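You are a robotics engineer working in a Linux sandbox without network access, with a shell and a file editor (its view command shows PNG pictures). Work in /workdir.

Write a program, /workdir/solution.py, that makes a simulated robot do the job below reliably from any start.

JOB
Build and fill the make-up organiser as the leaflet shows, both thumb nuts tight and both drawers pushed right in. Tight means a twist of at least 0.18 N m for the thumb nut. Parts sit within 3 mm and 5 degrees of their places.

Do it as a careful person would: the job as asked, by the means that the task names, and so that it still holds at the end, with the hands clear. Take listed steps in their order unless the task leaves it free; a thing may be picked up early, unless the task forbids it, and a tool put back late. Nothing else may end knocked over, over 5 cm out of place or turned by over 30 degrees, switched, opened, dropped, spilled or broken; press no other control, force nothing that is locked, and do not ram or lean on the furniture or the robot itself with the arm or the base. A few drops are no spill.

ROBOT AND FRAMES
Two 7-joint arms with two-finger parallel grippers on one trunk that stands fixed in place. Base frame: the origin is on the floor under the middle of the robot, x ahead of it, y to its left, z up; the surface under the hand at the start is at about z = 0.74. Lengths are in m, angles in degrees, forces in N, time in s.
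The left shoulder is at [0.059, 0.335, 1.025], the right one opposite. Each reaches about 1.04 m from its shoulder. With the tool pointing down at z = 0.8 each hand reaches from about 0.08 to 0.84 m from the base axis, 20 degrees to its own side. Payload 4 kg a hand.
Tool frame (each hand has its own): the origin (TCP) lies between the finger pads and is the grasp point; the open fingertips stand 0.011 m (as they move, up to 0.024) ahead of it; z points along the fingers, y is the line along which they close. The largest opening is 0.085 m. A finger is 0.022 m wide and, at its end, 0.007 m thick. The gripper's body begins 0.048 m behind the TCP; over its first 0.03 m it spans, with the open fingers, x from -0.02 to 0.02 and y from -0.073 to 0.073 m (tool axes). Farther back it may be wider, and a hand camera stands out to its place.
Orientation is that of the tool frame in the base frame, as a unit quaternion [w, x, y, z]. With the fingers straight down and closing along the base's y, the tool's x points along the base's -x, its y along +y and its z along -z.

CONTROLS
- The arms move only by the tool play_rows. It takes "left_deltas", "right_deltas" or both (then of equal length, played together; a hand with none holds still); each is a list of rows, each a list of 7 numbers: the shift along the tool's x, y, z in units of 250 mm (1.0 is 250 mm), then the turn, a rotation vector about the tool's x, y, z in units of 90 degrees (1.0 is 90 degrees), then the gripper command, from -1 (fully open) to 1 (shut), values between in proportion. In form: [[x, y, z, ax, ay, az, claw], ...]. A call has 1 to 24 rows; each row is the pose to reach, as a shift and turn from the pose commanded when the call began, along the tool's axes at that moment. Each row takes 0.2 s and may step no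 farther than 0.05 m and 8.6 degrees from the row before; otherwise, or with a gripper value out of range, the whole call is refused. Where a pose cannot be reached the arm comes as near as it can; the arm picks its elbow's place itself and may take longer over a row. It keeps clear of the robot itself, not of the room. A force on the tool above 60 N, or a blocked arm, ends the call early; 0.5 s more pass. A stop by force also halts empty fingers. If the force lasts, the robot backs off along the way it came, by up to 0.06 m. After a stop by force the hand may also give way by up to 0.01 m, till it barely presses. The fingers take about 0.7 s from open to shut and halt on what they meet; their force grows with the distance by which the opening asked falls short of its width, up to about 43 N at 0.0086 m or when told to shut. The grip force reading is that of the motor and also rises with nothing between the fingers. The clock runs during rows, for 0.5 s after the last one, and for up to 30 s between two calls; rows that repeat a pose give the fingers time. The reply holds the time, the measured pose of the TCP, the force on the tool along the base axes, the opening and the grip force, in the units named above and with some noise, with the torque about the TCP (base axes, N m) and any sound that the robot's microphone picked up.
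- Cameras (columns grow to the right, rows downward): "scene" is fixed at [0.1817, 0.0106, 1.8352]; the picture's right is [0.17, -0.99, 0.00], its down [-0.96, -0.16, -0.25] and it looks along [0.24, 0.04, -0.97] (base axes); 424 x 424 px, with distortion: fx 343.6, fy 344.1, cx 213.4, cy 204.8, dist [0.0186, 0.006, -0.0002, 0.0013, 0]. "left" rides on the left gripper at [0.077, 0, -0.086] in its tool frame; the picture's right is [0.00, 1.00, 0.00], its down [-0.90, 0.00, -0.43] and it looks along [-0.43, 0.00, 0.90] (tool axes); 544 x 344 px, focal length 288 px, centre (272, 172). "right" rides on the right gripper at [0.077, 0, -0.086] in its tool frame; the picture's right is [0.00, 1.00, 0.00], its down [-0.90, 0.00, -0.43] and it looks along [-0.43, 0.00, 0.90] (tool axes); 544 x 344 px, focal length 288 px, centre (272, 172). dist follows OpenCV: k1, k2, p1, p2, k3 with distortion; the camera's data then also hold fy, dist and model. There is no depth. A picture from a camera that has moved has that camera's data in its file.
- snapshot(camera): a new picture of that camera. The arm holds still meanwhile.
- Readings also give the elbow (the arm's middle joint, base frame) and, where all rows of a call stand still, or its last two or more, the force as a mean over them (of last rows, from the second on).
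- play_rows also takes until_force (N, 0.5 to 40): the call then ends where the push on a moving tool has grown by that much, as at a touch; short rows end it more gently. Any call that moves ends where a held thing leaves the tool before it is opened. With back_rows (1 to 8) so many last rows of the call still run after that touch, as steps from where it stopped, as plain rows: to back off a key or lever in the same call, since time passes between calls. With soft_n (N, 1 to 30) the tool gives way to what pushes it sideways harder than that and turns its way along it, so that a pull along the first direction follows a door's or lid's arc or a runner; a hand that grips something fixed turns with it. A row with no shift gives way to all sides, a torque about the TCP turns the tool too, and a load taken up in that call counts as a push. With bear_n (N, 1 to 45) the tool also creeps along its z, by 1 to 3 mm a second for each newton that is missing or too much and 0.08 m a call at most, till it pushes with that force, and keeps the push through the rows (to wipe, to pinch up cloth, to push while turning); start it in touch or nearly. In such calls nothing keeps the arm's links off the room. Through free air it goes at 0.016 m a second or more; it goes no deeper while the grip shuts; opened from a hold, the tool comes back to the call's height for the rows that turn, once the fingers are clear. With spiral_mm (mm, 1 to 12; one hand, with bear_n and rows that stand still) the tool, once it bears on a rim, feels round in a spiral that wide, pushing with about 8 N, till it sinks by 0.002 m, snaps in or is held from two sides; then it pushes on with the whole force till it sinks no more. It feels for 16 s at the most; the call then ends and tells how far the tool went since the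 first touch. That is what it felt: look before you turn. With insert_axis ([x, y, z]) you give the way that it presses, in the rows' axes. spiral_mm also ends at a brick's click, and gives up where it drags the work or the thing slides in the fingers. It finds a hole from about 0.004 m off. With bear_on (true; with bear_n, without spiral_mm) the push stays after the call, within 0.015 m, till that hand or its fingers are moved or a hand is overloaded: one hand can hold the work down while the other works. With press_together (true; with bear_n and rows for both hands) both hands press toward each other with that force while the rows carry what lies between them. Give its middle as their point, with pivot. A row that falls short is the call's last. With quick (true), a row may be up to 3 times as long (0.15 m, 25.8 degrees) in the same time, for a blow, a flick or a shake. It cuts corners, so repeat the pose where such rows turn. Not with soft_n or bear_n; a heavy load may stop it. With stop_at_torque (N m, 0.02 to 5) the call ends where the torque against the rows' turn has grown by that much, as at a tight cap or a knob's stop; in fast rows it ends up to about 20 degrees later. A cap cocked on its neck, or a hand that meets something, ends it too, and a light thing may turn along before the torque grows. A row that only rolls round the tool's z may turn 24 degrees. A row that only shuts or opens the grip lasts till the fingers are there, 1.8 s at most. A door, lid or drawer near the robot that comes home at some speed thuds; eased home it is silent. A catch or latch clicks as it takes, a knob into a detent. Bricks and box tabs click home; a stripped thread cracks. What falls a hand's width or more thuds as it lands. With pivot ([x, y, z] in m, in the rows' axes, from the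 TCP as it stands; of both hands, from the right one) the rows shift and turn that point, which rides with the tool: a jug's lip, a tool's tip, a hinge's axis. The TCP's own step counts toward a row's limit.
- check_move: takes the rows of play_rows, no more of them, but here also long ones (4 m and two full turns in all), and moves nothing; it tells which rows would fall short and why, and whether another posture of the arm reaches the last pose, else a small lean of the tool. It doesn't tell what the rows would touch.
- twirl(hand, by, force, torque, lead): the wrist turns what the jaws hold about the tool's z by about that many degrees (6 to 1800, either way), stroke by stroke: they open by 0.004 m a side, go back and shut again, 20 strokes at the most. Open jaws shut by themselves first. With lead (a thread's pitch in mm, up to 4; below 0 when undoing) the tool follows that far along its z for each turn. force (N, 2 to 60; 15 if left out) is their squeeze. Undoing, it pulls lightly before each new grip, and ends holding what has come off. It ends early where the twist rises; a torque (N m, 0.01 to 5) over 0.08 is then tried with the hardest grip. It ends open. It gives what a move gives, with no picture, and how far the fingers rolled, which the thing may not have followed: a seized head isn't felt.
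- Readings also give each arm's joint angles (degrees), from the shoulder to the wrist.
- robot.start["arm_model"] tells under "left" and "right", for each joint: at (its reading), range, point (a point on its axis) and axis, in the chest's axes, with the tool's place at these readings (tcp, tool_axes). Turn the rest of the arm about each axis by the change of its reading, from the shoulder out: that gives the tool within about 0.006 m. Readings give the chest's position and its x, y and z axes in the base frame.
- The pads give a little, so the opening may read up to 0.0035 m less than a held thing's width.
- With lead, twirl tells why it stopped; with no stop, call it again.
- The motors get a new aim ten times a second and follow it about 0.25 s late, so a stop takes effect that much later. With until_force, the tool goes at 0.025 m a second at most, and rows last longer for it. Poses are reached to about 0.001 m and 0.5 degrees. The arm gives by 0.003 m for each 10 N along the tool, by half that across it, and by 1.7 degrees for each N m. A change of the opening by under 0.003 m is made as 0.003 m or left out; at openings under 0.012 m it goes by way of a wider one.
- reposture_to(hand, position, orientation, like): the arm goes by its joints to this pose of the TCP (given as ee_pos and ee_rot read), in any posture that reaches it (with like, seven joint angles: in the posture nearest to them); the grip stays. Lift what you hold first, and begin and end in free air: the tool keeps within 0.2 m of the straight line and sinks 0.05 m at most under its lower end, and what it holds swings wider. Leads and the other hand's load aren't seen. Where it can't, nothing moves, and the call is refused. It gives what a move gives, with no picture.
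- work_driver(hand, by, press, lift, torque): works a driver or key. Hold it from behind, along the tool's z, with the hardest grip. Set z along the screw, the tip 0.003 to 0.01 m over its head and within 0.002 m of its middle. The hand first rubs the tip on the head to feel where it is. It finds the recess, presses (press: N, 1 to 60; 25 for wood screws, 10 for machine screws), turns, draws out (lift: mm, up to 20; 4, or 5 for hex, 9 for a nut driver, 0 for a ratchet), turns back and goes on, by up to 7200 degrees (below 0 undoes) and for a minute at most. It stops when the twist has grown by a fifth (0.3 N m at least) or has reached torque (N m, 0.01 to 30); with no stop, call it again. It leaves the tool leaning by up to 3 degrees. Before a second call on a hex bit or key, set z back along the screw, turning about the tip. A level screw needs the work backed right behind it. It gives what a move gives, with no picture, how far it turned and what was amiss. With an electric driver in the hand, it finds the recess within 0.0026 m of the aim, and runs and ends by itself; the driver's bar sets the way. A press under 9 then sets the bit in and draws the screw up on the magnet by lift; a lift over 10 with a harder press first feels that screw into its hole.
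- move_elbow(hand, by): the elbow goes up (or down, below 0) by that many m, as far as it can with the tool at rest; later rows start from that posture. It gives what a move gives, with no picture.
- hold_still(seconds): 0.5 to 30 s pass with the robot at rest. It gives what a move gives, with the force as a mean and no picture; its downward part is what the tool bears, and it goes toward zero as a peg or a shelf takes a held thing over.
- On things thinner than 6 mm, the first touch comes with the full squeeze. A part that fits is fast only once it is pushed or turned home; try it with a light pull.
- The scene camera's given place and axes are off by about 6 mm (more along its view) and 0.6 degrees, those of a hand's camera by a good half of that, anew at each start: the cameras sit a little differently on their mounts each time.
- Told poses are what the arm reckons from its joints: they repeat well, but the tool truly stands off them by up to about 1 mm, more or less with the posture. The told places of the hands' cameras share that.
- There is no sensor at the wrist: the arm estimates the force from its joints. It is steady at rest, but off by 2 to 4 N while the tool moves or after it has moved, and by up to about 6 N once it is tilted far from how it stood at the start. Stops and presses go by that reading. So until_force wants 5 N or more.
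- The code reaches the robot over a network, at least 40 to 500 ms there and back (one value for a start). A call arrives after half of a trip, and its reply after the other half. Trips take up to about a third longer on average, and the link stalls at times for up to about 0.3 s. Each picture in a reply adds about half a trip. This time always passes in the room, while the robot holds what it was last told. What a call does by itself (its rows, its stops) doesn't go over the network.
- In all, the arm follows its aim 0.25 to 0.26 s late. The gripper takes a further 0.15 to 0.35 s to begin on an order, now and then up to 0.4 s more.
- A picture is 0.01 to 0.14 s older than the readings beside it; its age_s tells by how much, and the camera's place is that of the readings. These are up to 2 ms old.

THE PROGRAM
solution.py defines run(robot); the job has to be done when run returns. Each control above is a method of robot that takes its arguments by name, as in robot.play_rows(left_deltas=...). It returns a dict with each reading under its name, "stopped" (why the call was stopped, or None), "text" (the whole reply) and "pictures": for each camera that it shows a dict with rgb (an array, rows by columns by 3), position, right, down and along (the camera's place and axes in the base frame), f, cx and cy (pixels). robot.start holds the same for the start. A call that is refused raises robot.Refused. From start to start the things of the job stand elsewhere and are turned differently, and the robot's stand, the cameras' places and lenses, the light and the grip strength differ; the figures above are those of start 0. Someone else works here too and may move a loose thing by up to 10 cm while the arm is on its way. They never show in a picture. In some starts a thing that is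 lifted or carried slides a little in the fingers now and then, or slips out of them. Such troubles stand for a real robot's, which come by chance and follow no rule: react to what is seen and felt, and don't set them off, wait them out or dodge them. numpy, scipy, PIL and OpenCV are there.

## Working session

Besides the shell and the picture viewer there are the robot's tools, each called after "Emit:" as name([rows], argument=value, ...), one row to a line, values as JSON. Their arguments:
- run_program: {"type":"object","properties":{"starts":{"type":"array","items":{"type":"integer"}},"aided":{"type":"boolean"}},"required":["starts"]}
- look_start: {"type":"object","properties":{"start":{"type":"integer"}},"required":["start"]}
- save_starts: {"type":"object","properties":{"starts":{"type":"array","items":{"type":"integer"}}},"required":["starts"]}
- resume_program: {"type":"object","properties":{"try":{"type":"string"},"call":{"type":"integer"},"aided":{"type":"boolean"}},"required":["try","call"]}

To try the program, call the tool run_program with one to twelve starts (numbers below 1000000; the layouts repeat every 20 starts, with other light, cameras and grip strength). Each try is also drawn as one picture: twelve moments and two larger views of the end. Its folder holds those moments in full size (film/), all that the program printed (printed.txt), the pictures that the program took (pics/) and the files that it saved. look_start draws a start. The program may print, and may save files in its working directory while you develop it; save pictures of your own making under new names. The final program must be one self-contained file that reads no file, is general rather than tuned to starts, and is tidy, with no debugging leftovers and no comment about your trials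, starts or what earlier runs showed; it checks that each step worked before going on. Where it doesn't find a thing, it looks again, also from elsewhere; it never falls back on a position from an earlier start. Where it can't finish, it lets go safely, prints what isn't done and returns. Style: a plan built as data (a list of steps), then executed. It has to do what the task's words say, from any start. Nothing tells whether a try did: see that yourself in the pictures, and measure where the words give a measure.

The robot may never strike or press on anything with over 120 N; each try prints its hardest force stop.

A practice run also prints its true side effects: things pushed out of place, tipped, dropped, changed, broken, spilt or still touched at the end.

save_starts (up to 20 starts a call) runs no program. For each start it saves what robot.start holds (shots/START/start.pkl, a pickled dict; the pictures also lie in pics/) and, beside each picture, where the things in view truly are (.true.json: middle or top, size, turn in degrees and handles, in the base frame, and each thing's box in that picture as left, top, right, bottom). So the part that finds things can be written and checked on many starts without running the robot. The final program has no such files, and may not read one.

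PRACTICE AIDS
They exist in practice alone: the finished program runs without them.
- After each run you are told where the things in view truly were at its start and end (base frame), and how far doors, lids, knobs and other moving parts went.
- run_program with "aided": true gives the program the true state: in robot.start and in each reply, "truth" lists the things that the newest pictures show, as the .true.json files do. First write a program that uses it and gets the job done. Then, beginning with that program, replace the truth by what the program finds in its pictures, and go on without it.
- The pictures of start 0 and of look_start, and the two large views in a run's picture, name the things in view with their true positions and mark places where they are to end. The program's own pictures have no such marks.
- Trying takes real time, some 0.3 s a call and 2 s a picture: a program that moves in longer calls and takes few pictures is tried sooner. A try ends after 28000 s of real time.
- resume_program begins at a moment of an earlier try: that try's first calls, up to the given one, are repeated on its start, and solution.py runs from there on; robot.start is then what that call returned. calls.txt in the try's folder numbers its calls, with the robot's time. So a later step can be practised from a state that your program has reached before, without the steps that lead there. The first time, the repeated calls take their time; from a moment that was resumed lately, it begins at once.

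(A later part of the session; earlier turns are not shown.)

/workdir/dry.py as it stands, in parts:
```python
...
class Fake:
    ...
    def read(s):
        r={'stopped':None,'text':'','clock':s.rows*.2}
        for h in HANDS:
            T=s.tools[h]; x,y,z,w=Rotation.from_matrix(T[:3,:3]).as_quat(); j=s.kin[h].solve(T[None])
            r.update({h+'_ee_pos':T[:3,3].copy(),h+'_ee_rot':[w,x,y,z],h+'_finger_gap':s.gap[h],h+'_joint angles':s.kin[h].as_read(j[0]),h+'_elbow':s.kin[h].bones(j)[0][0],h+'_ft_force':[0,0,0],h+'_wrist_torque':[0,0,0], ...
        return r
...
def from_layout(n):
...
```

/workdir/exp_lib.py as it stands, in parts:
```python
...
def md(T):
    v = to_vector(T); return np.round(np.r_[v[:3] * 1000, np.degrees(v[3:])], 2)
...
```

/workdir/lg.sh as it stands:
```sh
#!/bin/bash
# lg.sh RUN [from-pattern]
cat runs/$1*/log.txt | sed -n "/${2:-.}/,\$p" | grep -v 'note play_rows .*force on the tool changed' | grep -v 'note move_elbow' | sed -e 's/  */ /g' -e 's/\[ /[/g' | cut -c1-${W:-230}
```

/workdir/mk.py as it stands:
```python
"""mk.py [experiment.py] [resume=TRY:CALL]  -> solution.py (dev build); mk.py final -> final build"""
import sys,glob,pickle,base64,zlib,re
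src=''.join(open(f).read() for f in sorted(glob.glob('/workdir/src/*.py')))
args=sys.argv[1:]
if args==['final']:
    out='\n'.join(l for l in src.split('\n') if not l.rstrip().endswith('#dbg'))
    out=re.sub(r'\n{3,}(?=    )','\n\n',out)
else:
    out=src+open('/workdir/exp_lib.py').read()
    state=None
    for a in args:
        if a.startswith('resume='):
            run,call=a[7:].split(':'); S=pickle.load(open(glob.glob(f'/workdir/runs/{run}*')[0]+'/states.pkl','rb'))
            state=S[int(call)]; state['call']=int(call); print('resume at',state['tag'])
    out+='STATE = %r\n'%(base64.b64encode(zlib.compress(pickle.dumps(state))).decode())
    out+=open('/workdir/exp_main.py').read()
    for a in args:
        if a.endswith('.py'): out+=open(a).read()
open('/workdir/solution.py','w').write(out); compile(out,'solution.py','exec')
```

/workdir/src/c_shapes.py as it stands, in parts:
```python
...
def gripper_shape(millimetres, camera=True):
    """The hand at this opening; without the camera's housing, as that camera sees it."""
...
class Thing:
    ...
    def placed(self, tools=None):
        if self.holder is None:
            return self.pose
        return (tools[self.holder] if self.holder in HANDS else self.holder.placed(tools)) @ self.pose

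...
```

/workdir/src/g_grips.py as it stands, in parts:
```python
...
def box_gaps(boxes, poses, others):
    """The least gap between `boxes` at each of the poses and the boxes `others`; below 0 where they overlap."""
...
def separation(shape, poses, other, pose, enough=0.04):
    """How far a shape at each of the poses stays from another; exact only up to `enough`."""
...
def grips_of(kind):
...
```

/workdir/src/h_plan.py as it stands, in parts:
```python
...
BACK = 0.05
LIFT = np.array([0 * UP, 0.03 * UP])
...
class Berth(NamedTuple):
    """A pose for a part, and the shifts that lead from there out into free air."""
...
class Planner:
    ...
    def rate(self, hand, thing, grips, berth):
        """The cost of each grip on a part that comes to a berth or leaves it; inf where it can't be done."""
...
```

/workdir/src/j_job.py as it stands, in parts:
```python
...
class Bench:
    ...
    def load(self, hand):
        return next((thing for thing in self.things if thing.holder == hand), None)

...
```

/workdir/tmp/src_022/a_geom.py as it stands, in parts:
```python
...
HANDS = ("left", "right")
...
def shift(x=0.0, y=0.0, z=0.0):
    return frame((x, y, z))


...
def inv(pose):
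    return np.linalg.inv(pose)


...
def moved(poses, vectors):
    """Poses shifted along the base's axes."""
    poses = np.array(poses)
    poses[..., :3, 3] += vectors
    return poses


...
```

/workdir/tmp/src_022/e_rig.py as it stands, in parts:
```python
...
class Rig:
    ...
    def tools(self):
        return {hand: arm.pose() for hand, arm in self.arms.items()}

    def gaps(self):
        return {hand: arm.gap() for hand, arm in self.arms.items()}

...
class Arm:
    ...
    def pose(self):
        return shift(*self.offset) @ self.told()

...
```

```bash
cd /workdir && cat src/c_shapes.py
```

```text
# ---------------------------------------------------------------- the parts (sizes in mm)

OUTLINE = 1000


class Shape:
    """A part as boxes that it fills, and as points on the edges that show in pictures.

    A line or ring on a rim also names the way in which the face beside it looks: seen from behind that, it is an
    outline. Marks are rings on a face, which don't show from behind.
    """

    def __init__(self, boxes, lines=(), rings=(), rods=(), marks=()):
        self.boxes = np.array(boxes, float).reshape(-1, 3, 2) * MM
        self.low, self.high = self.boxes[:, :, 0].min(0), self.boxes[:, :, 1].max(0)
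        self.bounds = np.stack([self.low, self.high], 1)[None]
        self.corners = np.array(list(product(*self.bounds[0])))
        self.middle, self.radius = (self.low + self.high) / 2, np.linalg.norm(self.high - self.low) / 2
        self.rods = list(rods)
        self.lines = list(lines)  #dbg
        points, tangents, groups = [np.zeros((0, 3))], [np.zeros((0, 3))], [np.zeros(0, int)]
        self.faces = np.zeros((OUTLINE, 3))
        for start, end, *face in lines:
            self.faces[len(groups)] = face or 0
            start, end = np.array(start, float), np.array(end, float)
            length = np.linalg.norm(end - start)
            count = int(np.clip(length / 2, 2, 12 + length / 8))
            along = np.linspace(1.4, length - 1.4, count) / length
            points.append(start + along[:, None] * (end - start))
            tangents.append(np.tile((end - start) / length, (count, 1)))
            groups.append(np.full(count, len(groups)))
        self.first_mark = 100 + 8 * (len(groups) + len(rings))
        for centre, axis, radius, *face in [*rings, *marks]:
            first, second = np.eye(3)[(axis + 1) % 3], np.eye(3)[(axis + 2) % 3]
            count = 4 * int(np.clip(radius, 3, 20))
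            angle = (np.arange(count)[:, None] + 0.5) * 2 * np.pi / count
            points.append(centre + radius * (np.cos(angle) * first + np.sin(angle) * second))
            tangents.append(np.cos(angle) * second - np.sin(angle) * first)
            groups.append(100 + 8 * len(groups) + np.arange(count) * 4 // count)
            self.faces[groups[-1]] = face or 0
        self.points = np.vstack(points) * MM
        self.tangents = np.vstack(tangents)
        self.groups = np.concatenate(groups)

    def edges(self, eye):
        """Edge points, their directions and the edge that each is on, with the rods' outlines from `eye`.

        A rod that only rounds off a corner names the quarter in which it shows.
        """
        outline = ((eye - self.points) * self.faces[self.groups]).sum(1) < 0
        shown = ~outline | (self.groups < self.first_mark)
        points, tangents, groups = [self.points[shown]], [self.tangents[shown]], [(self.groups + OUTLINE * outline)[shown]]
        for index, (start, end, radius, *quarter) in enumerate(self.rods):
            start, end = np.array(start) * MM, np.array(end) * MM
            axis = unit(end - start)
            toward = (eye - start) - (eye - start) @ axis * axis
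            lean = radius * MM / max(np.linalg.norm(toward), 1e-6)
            if lean > 0.4:
                continue
            spine = start + np.linspace(0.12, 0.88, 8)[:, None] * (end - start)
            for side in (-1, 1):
                out = lean * unit(toward) + side * np.sqrt(1 - lean ** 2) * np.cross(axis, unit(toward))
                if quarter and (out * quarter < 0).any():
                    continue
                points.append(spine + radius * MM * out)
                tangents.append(np.tile(axis, (8, 1)))
                groups.append(np.full(8, 2 * OUTLINE + 4 * index + side))
        return np.vstack(points), np.vstack(tangents), np.concatenate(groups)

    def surface(self, pitch=0.006):
        """Points all over the part's boxes."""
        clouds = []
        for box in self.boxes:
            axes = [np.linspace(low, high, max(2, int(np.ceil((high - low) / pitch)) + 1)) for low, high in box]
            cloud = np.stack(np.meshgrid(*axes), -1).reshape(-1, 3)
            clouds.append(cloud[((cloud == box[:, 0]) | (cloud == box[:, 1])).any(1)])
        return np.vstack(clouds)


def span(middle, width):
    return middle - width / 2, middle + width / 2


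def loop(corners):
    return list(zip(corners, corners[1:] + corners[:1]))


def level_loop(x, y, width, depth, z, inset=0.0):
    """The four sides of a level rectangle, less `inset` at each rounded corner."""
    (x0, x1), (y0, y1) = span(x, width), span(y, depth)
    return ([((x0 + inset, side, z), (x1 - inset, side, z)) for side in (y0, y1)]
            + [((side, y0 + inset, z), (side, y1 - inset, z)) for side in (x0, x1)])


def sheet(outline, axis, thickness):
    """The edges of a sheet that stands across `axis`, cut to an outline of (along, z) corners."""
    def place(corner, across):
        return (across, *corner) if axis == 0 else (corner[0], across, corner[1])
    faces = [[place(corner, side * thickness / 2) for corner in outline] for side in (-1, 1)]
    return loop(faces[0]) + loop(faces[1]) + list(zip(*faces))


def round_boxes(centre, axis, radius, extent, angles=(20, 45, 70)):
    """Boxes that fill most of a cylinder."""
    boxes = []
    for angle in np.radians(angles):
        box = [extent] * 3
        box[(axis + 1) % 3] = span(centre[(axis + 1) % 3], 2 * radius * np.cos(angle))
        box[(axis + 2) % 3] = span(centre[(axis + 2) % 3], 2 * radius * np.sin(angle))
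        boxes.append(box)
    return boxes


SHEET = 5.0
WALL_X = (-129.0, -43.0, 43.0, 129.0)
TAB_Y = (-35.0, 30.0)
TAB_DEPTH = 7.0
DECK_Y = -31.0
DECK_Z = 40.0
DIVIDER_Y, MIRROR_Y = 8.0, 52.0
WALL_TOP = 75.0
STUD_X, STUD_TOP = 152.0, 57.0
WELL_X = (-27.0, 0.0, 27.0)
BASE_TOP = 16.0
SLOT = (5.5, 20.5)
WELL, WELL_DEPTH = 19.4, 8.0
DRAWER = (79.0, 58.0, 38.0)
KNOB_Z, KNOB_LENGTH = 20.0, 15.0
CUP = (78.0, 36.0, 98.0)
CORNER = 5.0
LIPSTICK = (18.0, 18.0, 82.0)
NUT_RADIUS, NUT_HEIGHT = 13.0, 13.0


def base_shape():
    lines = level_loop(0, 0, 340, 140, 0)
    for x in WALL_X:
        for y in TAB_Y:
            lines += level_loop(x, y, *SLOT, 0)
    for x in WELL_X:
        lines += level_loop(x, DECK_Y, WELL, WELL, 0)
    boxes, rods = [[(-170, 170), (-70, 70), (-8, 0)]], []
    for x in (-STUD_X, STUD_X):
        boxes += round_boxes((x, DECK_Y, 0), 2, 8, (0, DECK_Z)) + [[span(x, 4), span(DECK_Y, 4), (DECK_Z, STUD_TOP)]]
        rods += [((x, DECK_Y, 4), (x, DECK_Y, DECK_Z), 7.8), ((x, DECK_Y, 46), (x, DECK_Y, STUD_TOP - 1), 2.9)]
    return Shape(boxes, lines, rods=rods)


def wall_shape():
    front, step, rear, low, top, notch = -60, -2, 62, DECK_Z, WALL_TOP, WALL_TOP / 2
    outline = [(front, 0)]
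    for y in TAB_Y:
        outline += [(y - 10, 0), (y - 10, -TAB_DEPTH), (y + 10, -TAB_DEPTH), (y + 10, 0)]
    outline += [(rear, 0), (rear, top)]
    for y in (MIRROR_Y, DIVIDER_Y):
        outline += [(y + 2.85, top), (y + 2.85, notch), (y - 2.85, notch), (y - 2.85, top)]
    outline += [(step, top), (step, low), (DECK_Y + 10, low), (DECK_Y + 10, low + 4.6),
                (DECK_Y - 10, low + 4.6), (DECK_Y - 10, low), (front, low)]
    pieces = [((front, rear), (0, notch)), ((front, step), (notch, low)), (span(DECK_Y, 20), (low, low + 4.6)),
              ((step, DIVIDER_Y - 3), (notch, top)), ((DIVIDER_Y + 3, MIRROR_Y - 3), (notch, top)),
              ((MIRROR_Y + 3, rear), (notch, top))] + [(span(y, 20), (-TAB_DEPTH, 0)) for y in TAB_Y]
    return Shape([[span(0, SHEET), y, z] for y, z in pieces], sheet(outline, 0, SHEET))


def panel_shape(disc):
    top, notch = WALL_TOP, WALL_TOP / 2
    outline, cuts = [(-142, top), (-142, 0)], [-142]
    for x in WALL_X:
        outline += [(x - 3, 0), (x - 3, notch), (x + 3, notch), (x + 3, 0)]
        cuts += [x - 3, x + 3]
    outline += [(142, 0), (142, top)]
    cuts += [142]
    across = span(0, SHEET)
    boxes = [[(-142, 142), across, (notch, top)]] + [[x, across, (0, notch)] for x in zip(cuts[::2], cuts[1::2])]
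    lines = [(start, end, 0, start[1] + end[1], 0) for start, end in sheet(outline, 1, SHEET)]
    if not disc:
        return Shape(boxes, lines)
    boxes += round_boxes((0, 0, 123), 1, 55, across, range(12, 79, 11))
    rims, glass = [((0, y, 123), 1, 55.0, 0, y, 0) for y in across], ((0, -3.8, 126), 1, 49.85, 0, -1, 0)
    return Shape(boxes, lines, rims, marks=[glass])


def deck_shape():
    lines = level_loop(0, 0, 336, 57, SHEET)
    for x in WALL_X:
        lines += level_loop(x, 0, *SLOT, SHEET)
    for x in WELL_X:
        lines += level_loop(x, 0, WELL, WELL, SHEET)
    for x in (-STUD_X, STUD_X):
        lines += level_loop(x, 0, 6.6, 6.6, SHEET)
    return Shape([[(-168, 168), (-28.5, 28.5), (0, SHEET)]], lines)


def tub_shape(size, side, knob):
    width, depth, height = size
    lines = [(start, end, *sign * unit(np.add(start, end) * (1, 1, 0))) for sign, less, inset in ((1, 0, 4), (-1, 2 * side, 3))
             for start, end in level_loop(0, 0, width - less, depth - less, height - 0.6, inset)]
    lines += level_loop(0, 0, width, depth, 0.6, 4)
    boxes = [[span(0, width - 3), span(0, depth - 3), (0, side)]]
    for sign in (-1, 1):
        boxes += [[span(sign * (width - side) / 2, side), span(0, depth - 2 * CORNER), (0, height)],
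                  [span(0, width - 2 * CORNER), span(sign * (depth - side) / 2, side), (0, height)]]
    rods, rings = [], []
    for x, y in product((-1, 1), (-1, 1)):
        boxes.append([span(x * (width / 2 - 3.6), 4), span(y * (depth / 2 - 3.6), 4), (0, height)])
        axis = (x * (width / 2 - CORNER), y * (depth / 2 - CORNER))
        rods.append(((*axis, 0), (*axis, height), CORNER, (x, y, 0)))
    if knob:
        ends = (-depth / 2 - KNOB_LENGTH, -depth / 2)
        boxes += round_boxes((0, 0, KNOB_Z), 1, 7, ends)
        rods.append(((0, ends[0], KNOB_Z), (0, ends[1], KNOB_Z), 7.3))
        rings.append(((0, ends[0], KNOB_Z), 1, 7.3))
    return Shape(boxes, lines, rings, rods)


def lipstick_shape():
    width, _, height = LIPSTICK
    sides = span(0, width - 0.3)
    lines = [line for z in (height - 0.25, 0.25) for line in level_loop(0, 0, width - 0.5, width - 0.5, z, 1)]
    lines += [((x, y, 0), (x, y, height)) for x, y in product(sides, sides)]
    return Shape([[span(0, width - 0.6), span(0, width - 0.6), (0, height)]], lines)


def nut_shape():
    rings = [((0, 0, NUT_HEIGHT), 2, NUT_RADIUS), ((0, 0, NUT_HEIGHT), 2, 3.2), ((0, 0, 4), 2, NUT_RADIUS)]
    return Shape(round_boxes((0, 0, 0), 2, NUT_RADIUS, (0, NUT_HEIGHT)), rings=rings)


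def rack_shape(axis, size, slots):
    """A plate with a pair of rails for each sheet that stands across `axis`."""
    boxes = [[span(0, size[0]), span(0, size[1]), (0, 8)]]
    for place in slots:
        for side in (-1, 1):
            boxes.append([span(0, size[0]), span(0, size[1]), (8, 25)])
            boxes[-1][axis] = span(place + side * 6, 5)
    return Shape(boxes)


def leaflet_shape():
    """The board, with the prop behind it in steps."""
    boxes = [[(-211, 211), (y, y + 43), (0.53 * y, 325 - 1.34 * y)] for y in (0, 43, 86, 129)]
    corners = [(-210, 0, 320), (-210, 0, 0), (210, 0, 0), (210, 0, 320)]
    return Shape(boxes, list(zip(corners, corners[1:])))


def fingertip(gap):
    """How far (m) the fingertips stand ahead of the TCP at this opening."""
    return 0.0243 - 0.05715 + np.sqrt(0.05715 ** 2 - (gap / 2 - 0.0057) ** 2)


@lru_cache(None)
def gripper_shape(millimetres, camera=True):
    """The hand at this opening; without the camera's housing, as that camera sees it."""
    half, tip = millimetres / 2, fingertip(millimetres * MM) / MM
    boxes = [[(-20, 20), (-40, 40), (-80, -48)], [(-40, 40), (-45, 45), (-310, -78)], [(-57, -30), (-17, 17), (-119, -81)],
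             [(30, 84), (-44, 44), (-167, -136)]] + [[(36, 100), (-14, 14), (-126, -81)]] * camera
    for side in (-1, 1):
        for x, y, z in (((-11, 11), (half, half + 7.5), (tip - 38, tip)),
                        ((-8, 8), (half + 7, half + 14), (tip - 38, tip - 7)),
                        ((-14, 14), (half + 1, half + 25), (tip - 60, tip - 37)),
                        ((-20, 20), (max(half - 16, 3), half + 16), (-75, tip - 40)),
                        ((-14, 14), (half + 20, half / 2 + 53), (-80, tip - 47))):
            boxes.append([x, sorted((side * y[0], side * y[1])), z])
    return Shape(boxes)


RACKED_WALLS, RACKED_PANELS = (-63.0, -21.0, 21.0, 63.0), (22.0, -22.0)
SHAPES = {"base": base_shape(), "wall": wall_shape(), "mirror": panel_shape(True), "divider": panel_shape(False),
          "deck": deck_shape(), "nut": nut_shape(), "drawer": tub_shape(DRAWER, 2.5, True),
          "cup": tub_shape(CUP, 2.5, False), "lipstick": lipstick_shape(), "leaflet": leaflet_shape(),
          "wall rack": rack_shape(0, (168, 112), RACKED_WALLS), "panel rack": rack_shape(1, (202, 82), RACKED_PANELS),
          "deck rest": Shape([[(-120, 120), (-16, 16), (0, 11)]]), "unknown": Shape([[(150, 1100), (-900, 900), (0, 300)]])}
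FRAME_PARTS = ("wall", "mirror", "divider", "deck")
STANDERS = ("nut", "drawer", "cup", "lipstick")
PARTS = FRAME_PARTS + STANDERS
COLOUR_OF = {"base": "pine", "wall": "white", "mirror": "pink", "divider": "pink", "deck": "cherry", "nut": "gold",
             "drawer": "green", "cup": "purple", "leaflet": "white", "wall rack": "oak", "panel rack": "oak"}


class Thing:
    """A part and its pose: in the robot's base frame, or in the frame of the hand or thing that holds it."""

    def __init__(self, kind, pose, colour=None, holder=None):
        self.kind, self.pose, self.holder = kind, pose, holder
        self.colour = colour or COLOUR_OF.get(kind)
        self.shape = SHAPES[kind]

    def placed(self, tools=None):
        if self.holder is None:
            return self.pose
        return (tools[self.holder] if self.holder in HANDS else self.holder.placed(tools)) @ self.pose

    def pivot(self):
        """The frame, in the holder's axes, in which the pose may be off: at the TCP, else at the thing."""
        return np.eye(4) if self.holder in HANDS else shift(*self.pose[:3, 3])
```

```bash
cd /workdir && grep -A4 "def gripper_shape" tmp/src_022/c_shapes.py; grep -A3 "half, tip" tmp/src_022/c_shapes.py; python - <<'E'
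import pickle,numpy as np
np.set_printoptions(precision=3,suppress=True)
for k,c,p in pickle.load(open('/workdir/tmp/world14.pkl','rb')): print(k,c,p[:3,3],round(np.degrees(np.arctan2(p[1,0],p[0,0]))))
E
ls shots/14/pics
```

```text
def gripper_shape(millimetres):
    half, tip = millimetres / 2, fingertip(millimetres * MM) / MM
    boxes = [[(-20, 20), (-40, 40), (-80, -48)], [(-40, 40), (-45, 45), (-310, -78)],
             [(40, 92), (-48, 48), (-125, -92)]]
    for side in (-1, 1):
    half, tip = millimetres / 2, fingertip(millimetres * MM) / MM
    boxes = [[(-20, 20), (-40, 40), (-80, -48)], [(-40, 40), (-45, 45), (-310, -78)],
             [(40, 92), (-48, 48), (-125, -92)]]
    for side in (-1, 1):
base pine [0.581 0.093 0.753] -89
deck cherry [0.412 0.087 0.748] 93
leaflet white [0.74 0.12 0.74] -90
panel rack oak [ 0.554 -0.158  0.736] 176
mirror pink [ 0.552 -0.18   0.744] 176
divider pink [ 0.556 -0.136  0.744] 176
wall rack oak [0.62  0.433 0.738] -106
wall white [0.64  0.492 0.753] -106
wall white [0.628 0.452 0.753] -106
wall white [0.616 0.412 0.753] -106
wall white [0.604 0.371 0.753] -106
cup purple [ 0.543 -0.345  0.739] 72
cup purple [ 0.826 -0.119  0.739] -161
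drawer green [0.461 0.402 0.739] 22
drawer green [0.412 0.532 0.739] 47
lipstick red [ 0.451 -0.257  0.736] -113
lipstick orange [ 0.576 -0.25   0.737] -118
nut gold [ 0.621 -0.254  0.736] 145
nut gold [ 0.737 -0.379  0.737] -116
lipstick black [ 0.677 -0.167  0.74 ] -72
000_left.json
000_left.png
000_left.true.json
000_right.json
000_right.png
000_right.true.json
000_scene.json
000_scene.png
000_scene.true.json
```

View /workdir/shots/14/pics/000_scene.png

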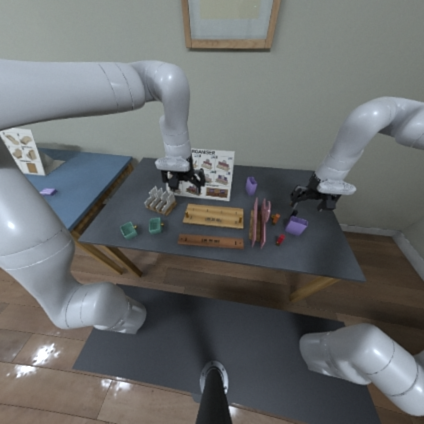

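```bash
cd /workdir && cat > t55.py <<'E'
import sys; sys.argv=['x']
exec(open('dry.py').read().split("if __name__")[0])
job=from_layout(14); P=job.planner
cup=[t for t in job.things if t.kind=='cup'][1]
job.things[:]=[t for t in job.things if t.kind in('cup','leaflet','base','panel rack','lipstick')]
grips=grips_of('cup'); tools=cup.pose@np.array([g.pose for g in grips])
for h in HANDS:
    c=P.rate(h,cup,grips,Berth(cup.pose,LIFT)); print(h,np.isfinite(c).sum())
    room=P.room(h,np.stack([tools,moved(tools,LIFT[-1]),tools@shift(z=-BACK)],1)).min(1)
    for i in np.argsort(-room)[:14]:
        g=grips[i]; gaps={t.kind:round(1000*min(separation(gripper_shape(g.opening),np.array([tools[i]@shift(z=-b) for b in (0,.025,.05)]+[moved(tools[i],LIFT[-1])]),t.shape,t.placed())),1) for t in job.things if t is not cup}
        print(round(room[i],1),g.width,tools[i][:3,2],tools[i][:3,0],round(c[i],2),{k:v for k,v in gaps.items() if v<20})
E
OMP_NUM_THREADS=1 python t55.py
```

```text
left 0
12.6 78 [ 0.28 -0.82 -0.5 ] [ 0.16 -0.47  0.87] inf {'leaflet': np.float64(-46.7)}
12.6 78 [ 0.28 -0.82 -0.5 ] [-0.16  0.47 -0.87] inf {'leaflet': np.float64(-46.7)}
12.2 78 [ 0.28 -0.82 -0.5 ] [ 0.16 -0.47  0.87] inf {'leaflet': np.float64(-48.4)}
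12.2 78 [ 0.28 -0.82 -0.5 ] [-0.16  0.47 -0.87] inf {'leaflet': np.float64(-48.4)}
6.5 78 [ 0.25 -0.72 -0.64] [ 0.21 -0.61  0.77] inf {'leaflet': np.float64(-48.0)}
6.5 78 [ 0.25 -0.72 -0.64] [-0.21  0.61 -0.77] inf {'leaflet': np.float64(-48.0)}
6.0 78 [ 0.25 -0.72 -0.64] [ 0.21 -0.61  0.77] inf {'leaflet': np.float64(-45.0)}
6.0 78 [ 0.25 -0.72 -0.64] [-0.21  0.61 -0.77] inf {'leaflet': np.float64(-45.0)}
1.9 36 [ 0.82  0.28 -0.5 ] [0.47 0.16 0.87] inf {'leaflet': np.float64(-3.6), 'lipstick': np.float64(15.3)}
1.9 36 [ 0.82  0.28 -0.5 ] [-0.47 -0.16 -0.87] inf {'leaflet': np.float64(-3.6), 'lipstick': np.float64(-19.0)}
1.0 36 [ 0.82  0.28 -0.5 ] [0.47 0.16 0.87] inf {'leaflet': np.float64(-4.4), 'lipstick': np.float64(12.7)}
1.0 36 [ 0.82  0.28 -0.5 ] [-0.47 -0.16 -0.87] inf {'leaflet': np.float64(-4.4), 'lipstick': np.float64(-19.0)}
-4.5 36 [ 0.16  0.06 -0.98] [-0.93 -0.32 -0.17] inf {'leaflet': np.float64(-27.8)}
-4.5 36 [ 0.16  0.06 -0.98] [-0.93 -0.32 -0.17] inf {'leaflet': np.float64(-27.9)}
right 0
21.8 36 [ 0.47  0.16 -0.87] [0.82 0.28 0.5 ] inf {'leaflet': np.float64(-20.5)}
21.7 36 [ 0.47  0.16 -0.87] [0.82 0.28 0.5 ] inf {'leaflet': np.float64(-24.3)}
21.2 36 [ 0.47  0.16 -0.87] [0.82 0.28 0.5 ] inf {'leaflet': np.float64(-10.7)}
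20.8 36 [ 0.47  0.16 -0.87] [0.82 0.28 0.5 ] inf {'leaflet': np.float64(-11.2)}
18.2 36 [ 0.47  0.16 -0.87] [0.82 0.28 0.5 ] inf {'leaflet': np.float64(-4.8)}
18.0 36 [ 0.32  0.11 -0.94] [0.89 0.31 0.34] inf {'leaflet': np.float64(-5.4)}
18.0 36 [ 0.32  0.11 -0.94] [0.89 0.31 0.34] inf {'leaflet': np.float64(-5.1)}
17.8 36 [ 0.47  0.16 -0.87] [0.82 0.28 0.5 ] inf {'leaflet': np.float64(-5.3)}
14.0 36 [ 0.32  0.11 -0.94] [0.89 0.31 0.34] inf {'leaflet': np.float64(-13.3)}
14.0 36 [ 0.32  0.11 -0.94] [0.89 0.31 0.34] inf {'leaflet': np.float64(-11.7)}
8.9 36 [ 0.32  0.11 -0.94] [0.89 0.31 0.34] inf {'leaflet': np.float64(-26.1)}
8.9 36 [ 0.32  0.11 -0.94] [0.89 0.31 0.34] inf {'leaflet': np.float64(-25.8)}
2.8 36 [ 0.61  0.21 -0.77] [0.72 0.25 0.64] inf {'leaflet': np.float64(-16.3)}
2.4 36 [ 0.61  0.21 -0.77] [0.72 0.25 0.64] inf {'leaflet': np.float64(-19.8)}
```

```bash
cd /workdir && ls runs | grep -E "_start(14|34)$"; ./lg.sh 022_start34 'grasp.*cup|leaflet'; cat >> t55.py <<'E'
print()
lf=next(t for t in job.things if t.kind=='leaflet'); h='right'
room=P.room(h,np.stack([tools,moved(tools,LIFT[-1]),tools@shift(z=-BACK)],1)).min(1)
res=[]
for i in np.flatnonzero(room>-3):
    g=grips[i]; T=np.array([tools[i]@shift(z=-b) for b in (0,.025,.05)]+[moved(tools[i],LIFT[-1])]); S=gripper_shape(g.opening)
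    per=np.array([[box_gaps(S.boxes[k:k+1],inv(lf.pose)@T,lf.shape.boxes[j:j+1]).min() for j in range(4)] for k in range(len(S.boxes))])*1000
    res.append((per.min(),i,per))
for m,i,per in sorted(res,key=lambda r:-r[0])[:6]:
    print(round(m,1),round(room[i],1),md(grips[i].pose),tools[i][:3,2]); print(per[:5].T, per[5:].min())
E
OMP_NUM_THREADS=1 python t55.py | tail -31
```

```text
010_start14
021_start14
022_start34

-4.4 -2.1 [  28.3    0.   103.2   -0.  -140.    -0. ] [ 0.61  0.21 -0.77]
[[ 43.4   63.02  93.51  98.85  42.01]
 [ 84.5  104.13 134.61 139.95  83.11]
 [125.6  145.23 175.71 181.9  126.9 ]
 [166.71 186.33 216.81 242.96 187.96]] -4.426316342997755
-4.4 -2.1 [ 28.3   0.  103.2 169.1   0.  -61.6] [ 0.61  0.21 -0.77]
[[ 43.4   63.02  59.04 144.01  95.88]
 [ 84.5  104.13 100.15 185.11 136.99]
 [125.6  145.23 141.25 226.21 178.09]
 [166.71 186.33 187.96 267.31 219.19]] -4.426316342997755
-4.8 18.2 [  26.     0.   104.8   -0.  -150.    -0. ] [ 0.47  0.16 -0.87]
[[ 35.04  49.11  90.09  73.39  18.65]
 [ 76.14  90.21 131.19 114.49  59.75]
 [117.24 131.32 172.29 160.71 105.71]
 [158.35 172.42 213.39 227.4  172.4 ]] -4.784073621477647
-5.1 -2.4 [  26.3    0.    97.9   -0.  -140.    -0. ] [ 0.61  0.21 -0.77]
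[[ 39.3   58.92  89.41  94.75  37.91]
 [ 80.4  100.02 130.51 135.85  79.01]
 [121.5  141.13 171.61 176.95 121.6 ]
 [162.61 182.23 212.71 237.66 182.66]] -5.060568441929841
-5.1 -2.4 [ 26.3   0.   97.9 169.1   0.  -61.6] [ 0.61  0.21 -0.77]
[[ 39.3   58.92  54.94 139.91  91.78]
 [ 80.4  100.02  96.05 181.01 132.89]
 [121.5  141.13 137.15 222.11 173.99]
 [162.61 182.23 182.66 263.21 215.09]] -5.060568441929841
-5.1 18.0 [  23.5    0.   106.    -0.  -160.    -0. ] [ 0.32  0.11 -0.94]
[[ 25.39  33.48  83.71  45.47   0.79]
 [ 66.49  74.59 124.81  86.58  35.59]
 [107.59 115.69 165.91 139.25  84.25]
 [148.7  156.79 207.01 209.55 154.55]] -5.082709956815118
```

```bash
cd /workdir && cat lg.sh; ./lg.sh 022_start34 | grep -E 'grasp.*cup|leaflet| cup purple'; ./lg.sh 021_start14 | grep -E 'grasp.*cup|leaflet| cup purple'; python - <<'E'
import json
for t in json.load(open('/workdir/shots/14/pics/000_scene.true.json')): 
    s=json.dumps(t)
    if 'cup' in s or 'leaf' in s or 'instr' in s: print(s[:400])
E
```

```text
#!/bin/bash
# lg.sh RUN [from-pattern]
cat runs/$1*/log.txt | sed -n "/${2:-.}/,\$p" | grep -v 'note play_rows .*force on the tool changed' | grep -v 'note move_elbow' | sed -e 's/  */ /g' -e 's/\[ /[/g' | cut -c1-${W:-230}
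50| found leaflet None [0.6 0.92]
76| leaflet white [720.8 218.14 740.04 -21.94 21.98 -88.16]
76| cup purple [544.67 -348.97 740.06 0.01 -0. -107.78]
76| cup purple [827.36 -122.8 740.04 0. -0. -160.38]
584| grasp right cup err [-0.12 0.58 0.37 0.29 0.12 -0.43] gap 0.0027 3 [37.7 -2.98 108.88 -122.05 -122.05 -10.68]
616| grasp right cup err [0.35 0.17 0.4 -0.07 -0.09 -0.11] gap 0.0363 36 [5.46 0. 106. -0. -160. -0. ]
49| found leaflet None [0.59 0.93]
74| leaflet white [721.62 220.21 740.03 -21.92 22.01 -88.28]
74| cup purple [544.77 -346.88 740.04 0.01 -0.01 -107.91]
74| cup purple [827.89 -121.11 740.02 0. -0. -160.53]
1316| grasp right cup err [0.42 0.07 0.11 0.33 0.04 -0.32] gap 0.0028 3 [37.7 -2.98 108.88 -122.05 -122.05 -10.68]
1348| grasp right cup err [0.63 -0.49 0.23 0.12 -0.06 -0.04] gap 0.0363 36 [5.46 0. 106. -0. -160. -0. ]
```

```bash
cd /workdir && python - <<'E'
import glob,pickle,re,os
best={}
for d in sorted(glob.glob('runs/*_start*')):
    if not os.path.exists(d+'/states.pkl'): continue
    try: st=pickle.load(open(d+'/states.pkl','rb'))
    except Exception as e: continue
    n=int(d.split('start')[1].split('_')[0])%20
    k=min(st); s=st[k]
    if 'extra' in s and not s['extra'].get('seated') and any(t[0]=='leaflet' for t in s['things']) and 'doubted' in s['extra']: best[n]=(os.path.basename(d),k)
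print(sorted(best.items()))
open('tmp/firsts.txt','w').write(' '.join('%s:%d'%best[n] for n in sorted(best)))
E
```

```text
Traceback (most recent call last):
  File "<stdin>", line 8, in <module>
ValueError: min() iterable argument is empty
```

```bash
cd /workdir && python - <<'E'
import glob,pickle,re,os
best={}
for d in sorted(glob.glob('runs/*_start*')):
    if not os.path.exists(d+'/states.pkl'): continue
    try: st=pickle.load(open(d+'/states.pkl','rb'))
    except Exception as e: continue
    if not st: continue
    n=int(d.split('start')[1].split('_')[0])%20
    k=min(st); s=st[k]
    if 'extra' in s and not s['extra'].get('seated') and any(t[0]=='leaflet' for t in s['things']) and 'doubted' in s['extra']: best[n]=(os.path.basename(d),k)
print(sorted(best.items()))
open('tmp/firsts.txt','w').write(' '.join('%s:%d'%best[n] for n in sorted(best)))
E
cat tmp/firsts.txt
```

```text
[(0, ('022_start20', 76)), (1, ('022_start21', 72)), (2, ('021_start2', 76)), (3, ('021_start3', 74)), (4, ('021_start4', 75)), (5, ('022_start25', 78)), (6, ('020_start6', 73)), (7, ('022_start27', 70)), (8, ('021_start8', 75)), (9, ('021_start9', 78)), (10, ('021_start10', 76)), (11, ('021_start11', 76)), (12, ('020_start12', 74)), (13, ('021_start13', 76)), (14, ('022_start34', 76)), (15, ('020_start15', 72)), (16, ('022_start36', 78)), (17, ('020_start17', 76)), (18, ('022_start38', 75)), (19, ('022_start39', 71))]
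022_start20:76 022_start21:72 021_start2:76 021_start3:74 021_start4:75 022_start25:78 020_start6:73 022_start27:70 021_start8:75 021_start9:78 021_start10:76 021_start11:76 020_start12:74 021_start13:76 022_start34:76 020_start15:72 022_start36:78 020_start17:76 022_start38:75 022_start39:71
```

```bash
cd /workdir && export OMP_NUM_THREADS=1 && A=$(cut -d' ' -f1-10 tmp/firsts.txt) && B=$(cut -d' ' -f11-20 tmp/firsts.txt) && (timeout 560 python dry.py $A > tmp/dry_a.txt 2>&1 &  timeout 560 python dry.py $B > tmp/dry_b.txt 2>&1; wait); cat tmp/dry_a.txt tmp/dry_b.txt
```

```text
022_start20:76 Lwa Lwa Lwa Lwa Lmi Ldi Lde Lnu Lnu Ldr Ldr Rcu Rcu Rli Rli Rli 21s/683s
022_start21:72 Lwa Lwa Lwa Lwa Rmi Rdi Lde Rnu Rnu (down) Lnu Ldr Ldr Rcu Rcu Rli Rli Rli 24s/668s
021_start2:76 Lwa Lwa Lwa Lwa Rmi Rdi Lde Lnu Rnu Ldr Ldr Rcu Rcu Rli Rli Rli 21s/655s
021_start3:74 Lwa Lwa Lwa Lwa Rmi Rdi Lde Rnu Rnu Ldr Ldr Rcu Rcu Rli Rli Rli 19s/653s
021_start4:75 Lwa Lwa Lwa Lwa Lmi Ldi Lde (blind) Lnu Lnu Ldr Ldr Lcu Rcu Lli Lli Lli 18s/669s
022_start25:78 Lwa Lwa Lwa Lwa Rmi (over) Lmi Ldi Lde Lnu Rnu Ldr Ldr Rcu Rcu Lli Lli Lli 17s/727s
020_start6:73 Lwa Lwa Lwa Lwa Rmi (over) Lmi Ldi Lde Rnu (down) Lnu Rnu Ldr Ldr Lcu Rcu Rli Rli Rli (down) Lli 23s/744s
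022_start27:70 Lwa Lwa Lwa Lwa Rmi Rdi Rde Rnu Rnu Ldr Ldr Rcu Rcu Rli Rli Rli 20s/634s
021_start8:75 Lwa Lwa Lwa Lwa Rmi Rdi Lde Lnu Rnu Ldr Ldr Rcu Rcu Rli Rli Lli 21s/682s
021_start9:78 Lwa Lwa Lwa Lwa Rmi Rdi Lde Lnu Lnu Ldr Ldr Rcu Rcu Rli Rli Rli 22s/635s
021_start10:76 Lwa Lwa Lwa Lwa Lmi Ldi Lde Lnu Rnu Ldr Ldr Lcu Rcu Rli Lli Rli 21s/658s
021_start11:76 Lwa Lwa Lwa Lwa Lmi Ldi Lde Lnu Lnu Ldr Ldr Rcu Rcu Lli Lli Rli 19s/640s
020_start12:74 Lwa Lwa Lwa Lwa Lmi Ldi Lde Lnu Lnu Ldr Lcu (down) Ldr Lcu Rcu Lli Lli Lli 23s/726s
021_start13:76 Lwa Lwa Lwa Lwa Lmi Rdi Lde Lnu Lnu Ldr Ldr Rcu Rcu Rli Rli Rli 19s/642s
022_start34:76 Lwa Lwa Lwa Lwa Rmi Rdi Lde Rnu (down) Lnu Rnu Ldr Ldr Rcu Rcu Rli Rli Rli 22s/690s
020_start15:72 Lwa (over) Rwa Lwa Lwa Lwa Rmi Rdi Rde Rnu Rnu (down) Lnu Ldr (down) Rdr Ldr (down) Ldr Rcu Rcu Rli Rli Rli 27s/782s
022_start36:78 Lwa Lwa Lwa Lwa Rmi Rdi Lde Lnu Lnu Ldr Ldr Rcu Rcu Rli Rli Rli 19s/658s
020_start17:76 Lwa Lwa Lwa Lwa Rmi Rdi Lde (blind) Rnu Rnu (down) Rnu Ldr Rdr Rcu Rcu Rli Lli Rli 28s/687s
022_start38:75 Lwa Lwa Lwa Lwa Rmi Rdi Lde Rnu Rnu Ldr Ldr Rcu Lcu Rli Rli Rli 22s/668s
022_start39:71 Lwa Lwa Lwa Lwa Lmi Ldi Lde Lnu Rnu Ldr Ldr Rcu Rcu Rli Lli Lli 19s/674s
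```

```bash
cd /workdir && export OMP_NUM_THREADS=1 && timeout 500 python t33.py 022_start34 022_start25 022_start39 2>&1 | tail -8; python mk.py && python -c "import solution"
```

```text
Traceback (most recent call last):
  File "/workdir/t33.py", line 9, in <module>
    L=[t for t in truth(n) if t['name']=='lipstick']; L=max(L,key=lambda t:min(np.linalg.norm(o.pose[:2,3]-t['centre'][:2]) for o in known if o.kind=='lipstick'))
                  ~~~~~^^^
  File "/workdir/t33.py", line 4, in truth
    T=json.load(open(f'shots/{n}/pics/000_scene.true.json')); return T['things']
                ~~~~^^^^^^^^^^^^^^^^^^^^^^^^^^^^^^^^^^^^^^^
FileNotFoundError: [Errno 2] No such file or directory: 'shots/34/pics/000_scene.true.json'
```

```bash
cd /workdir && export OMP_NUM_THREADS=1 && sed -i "s#shots/{n}/#shots/{int(n)%20}/#" t33.py && timeout 500 python t33.py 022_start34 022_start25 022_start39 022_start21 2>&1 | tail -8
```

```text
022_start34 12 true share 0.90 rate [0.477] [0.312] found [0.36 0.89] off 0
022_start25 12 true share 0.94 rate [0.641] [0.525] found [0.56 0.94] off 0
022_start39 12 true share 0.90 rate [0.559] [0.428] found [0.48 0.93] off 0
022_start21 12 true share 0.90 rate [0.442] [0.299] found [0.34 0.89] off 0
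```

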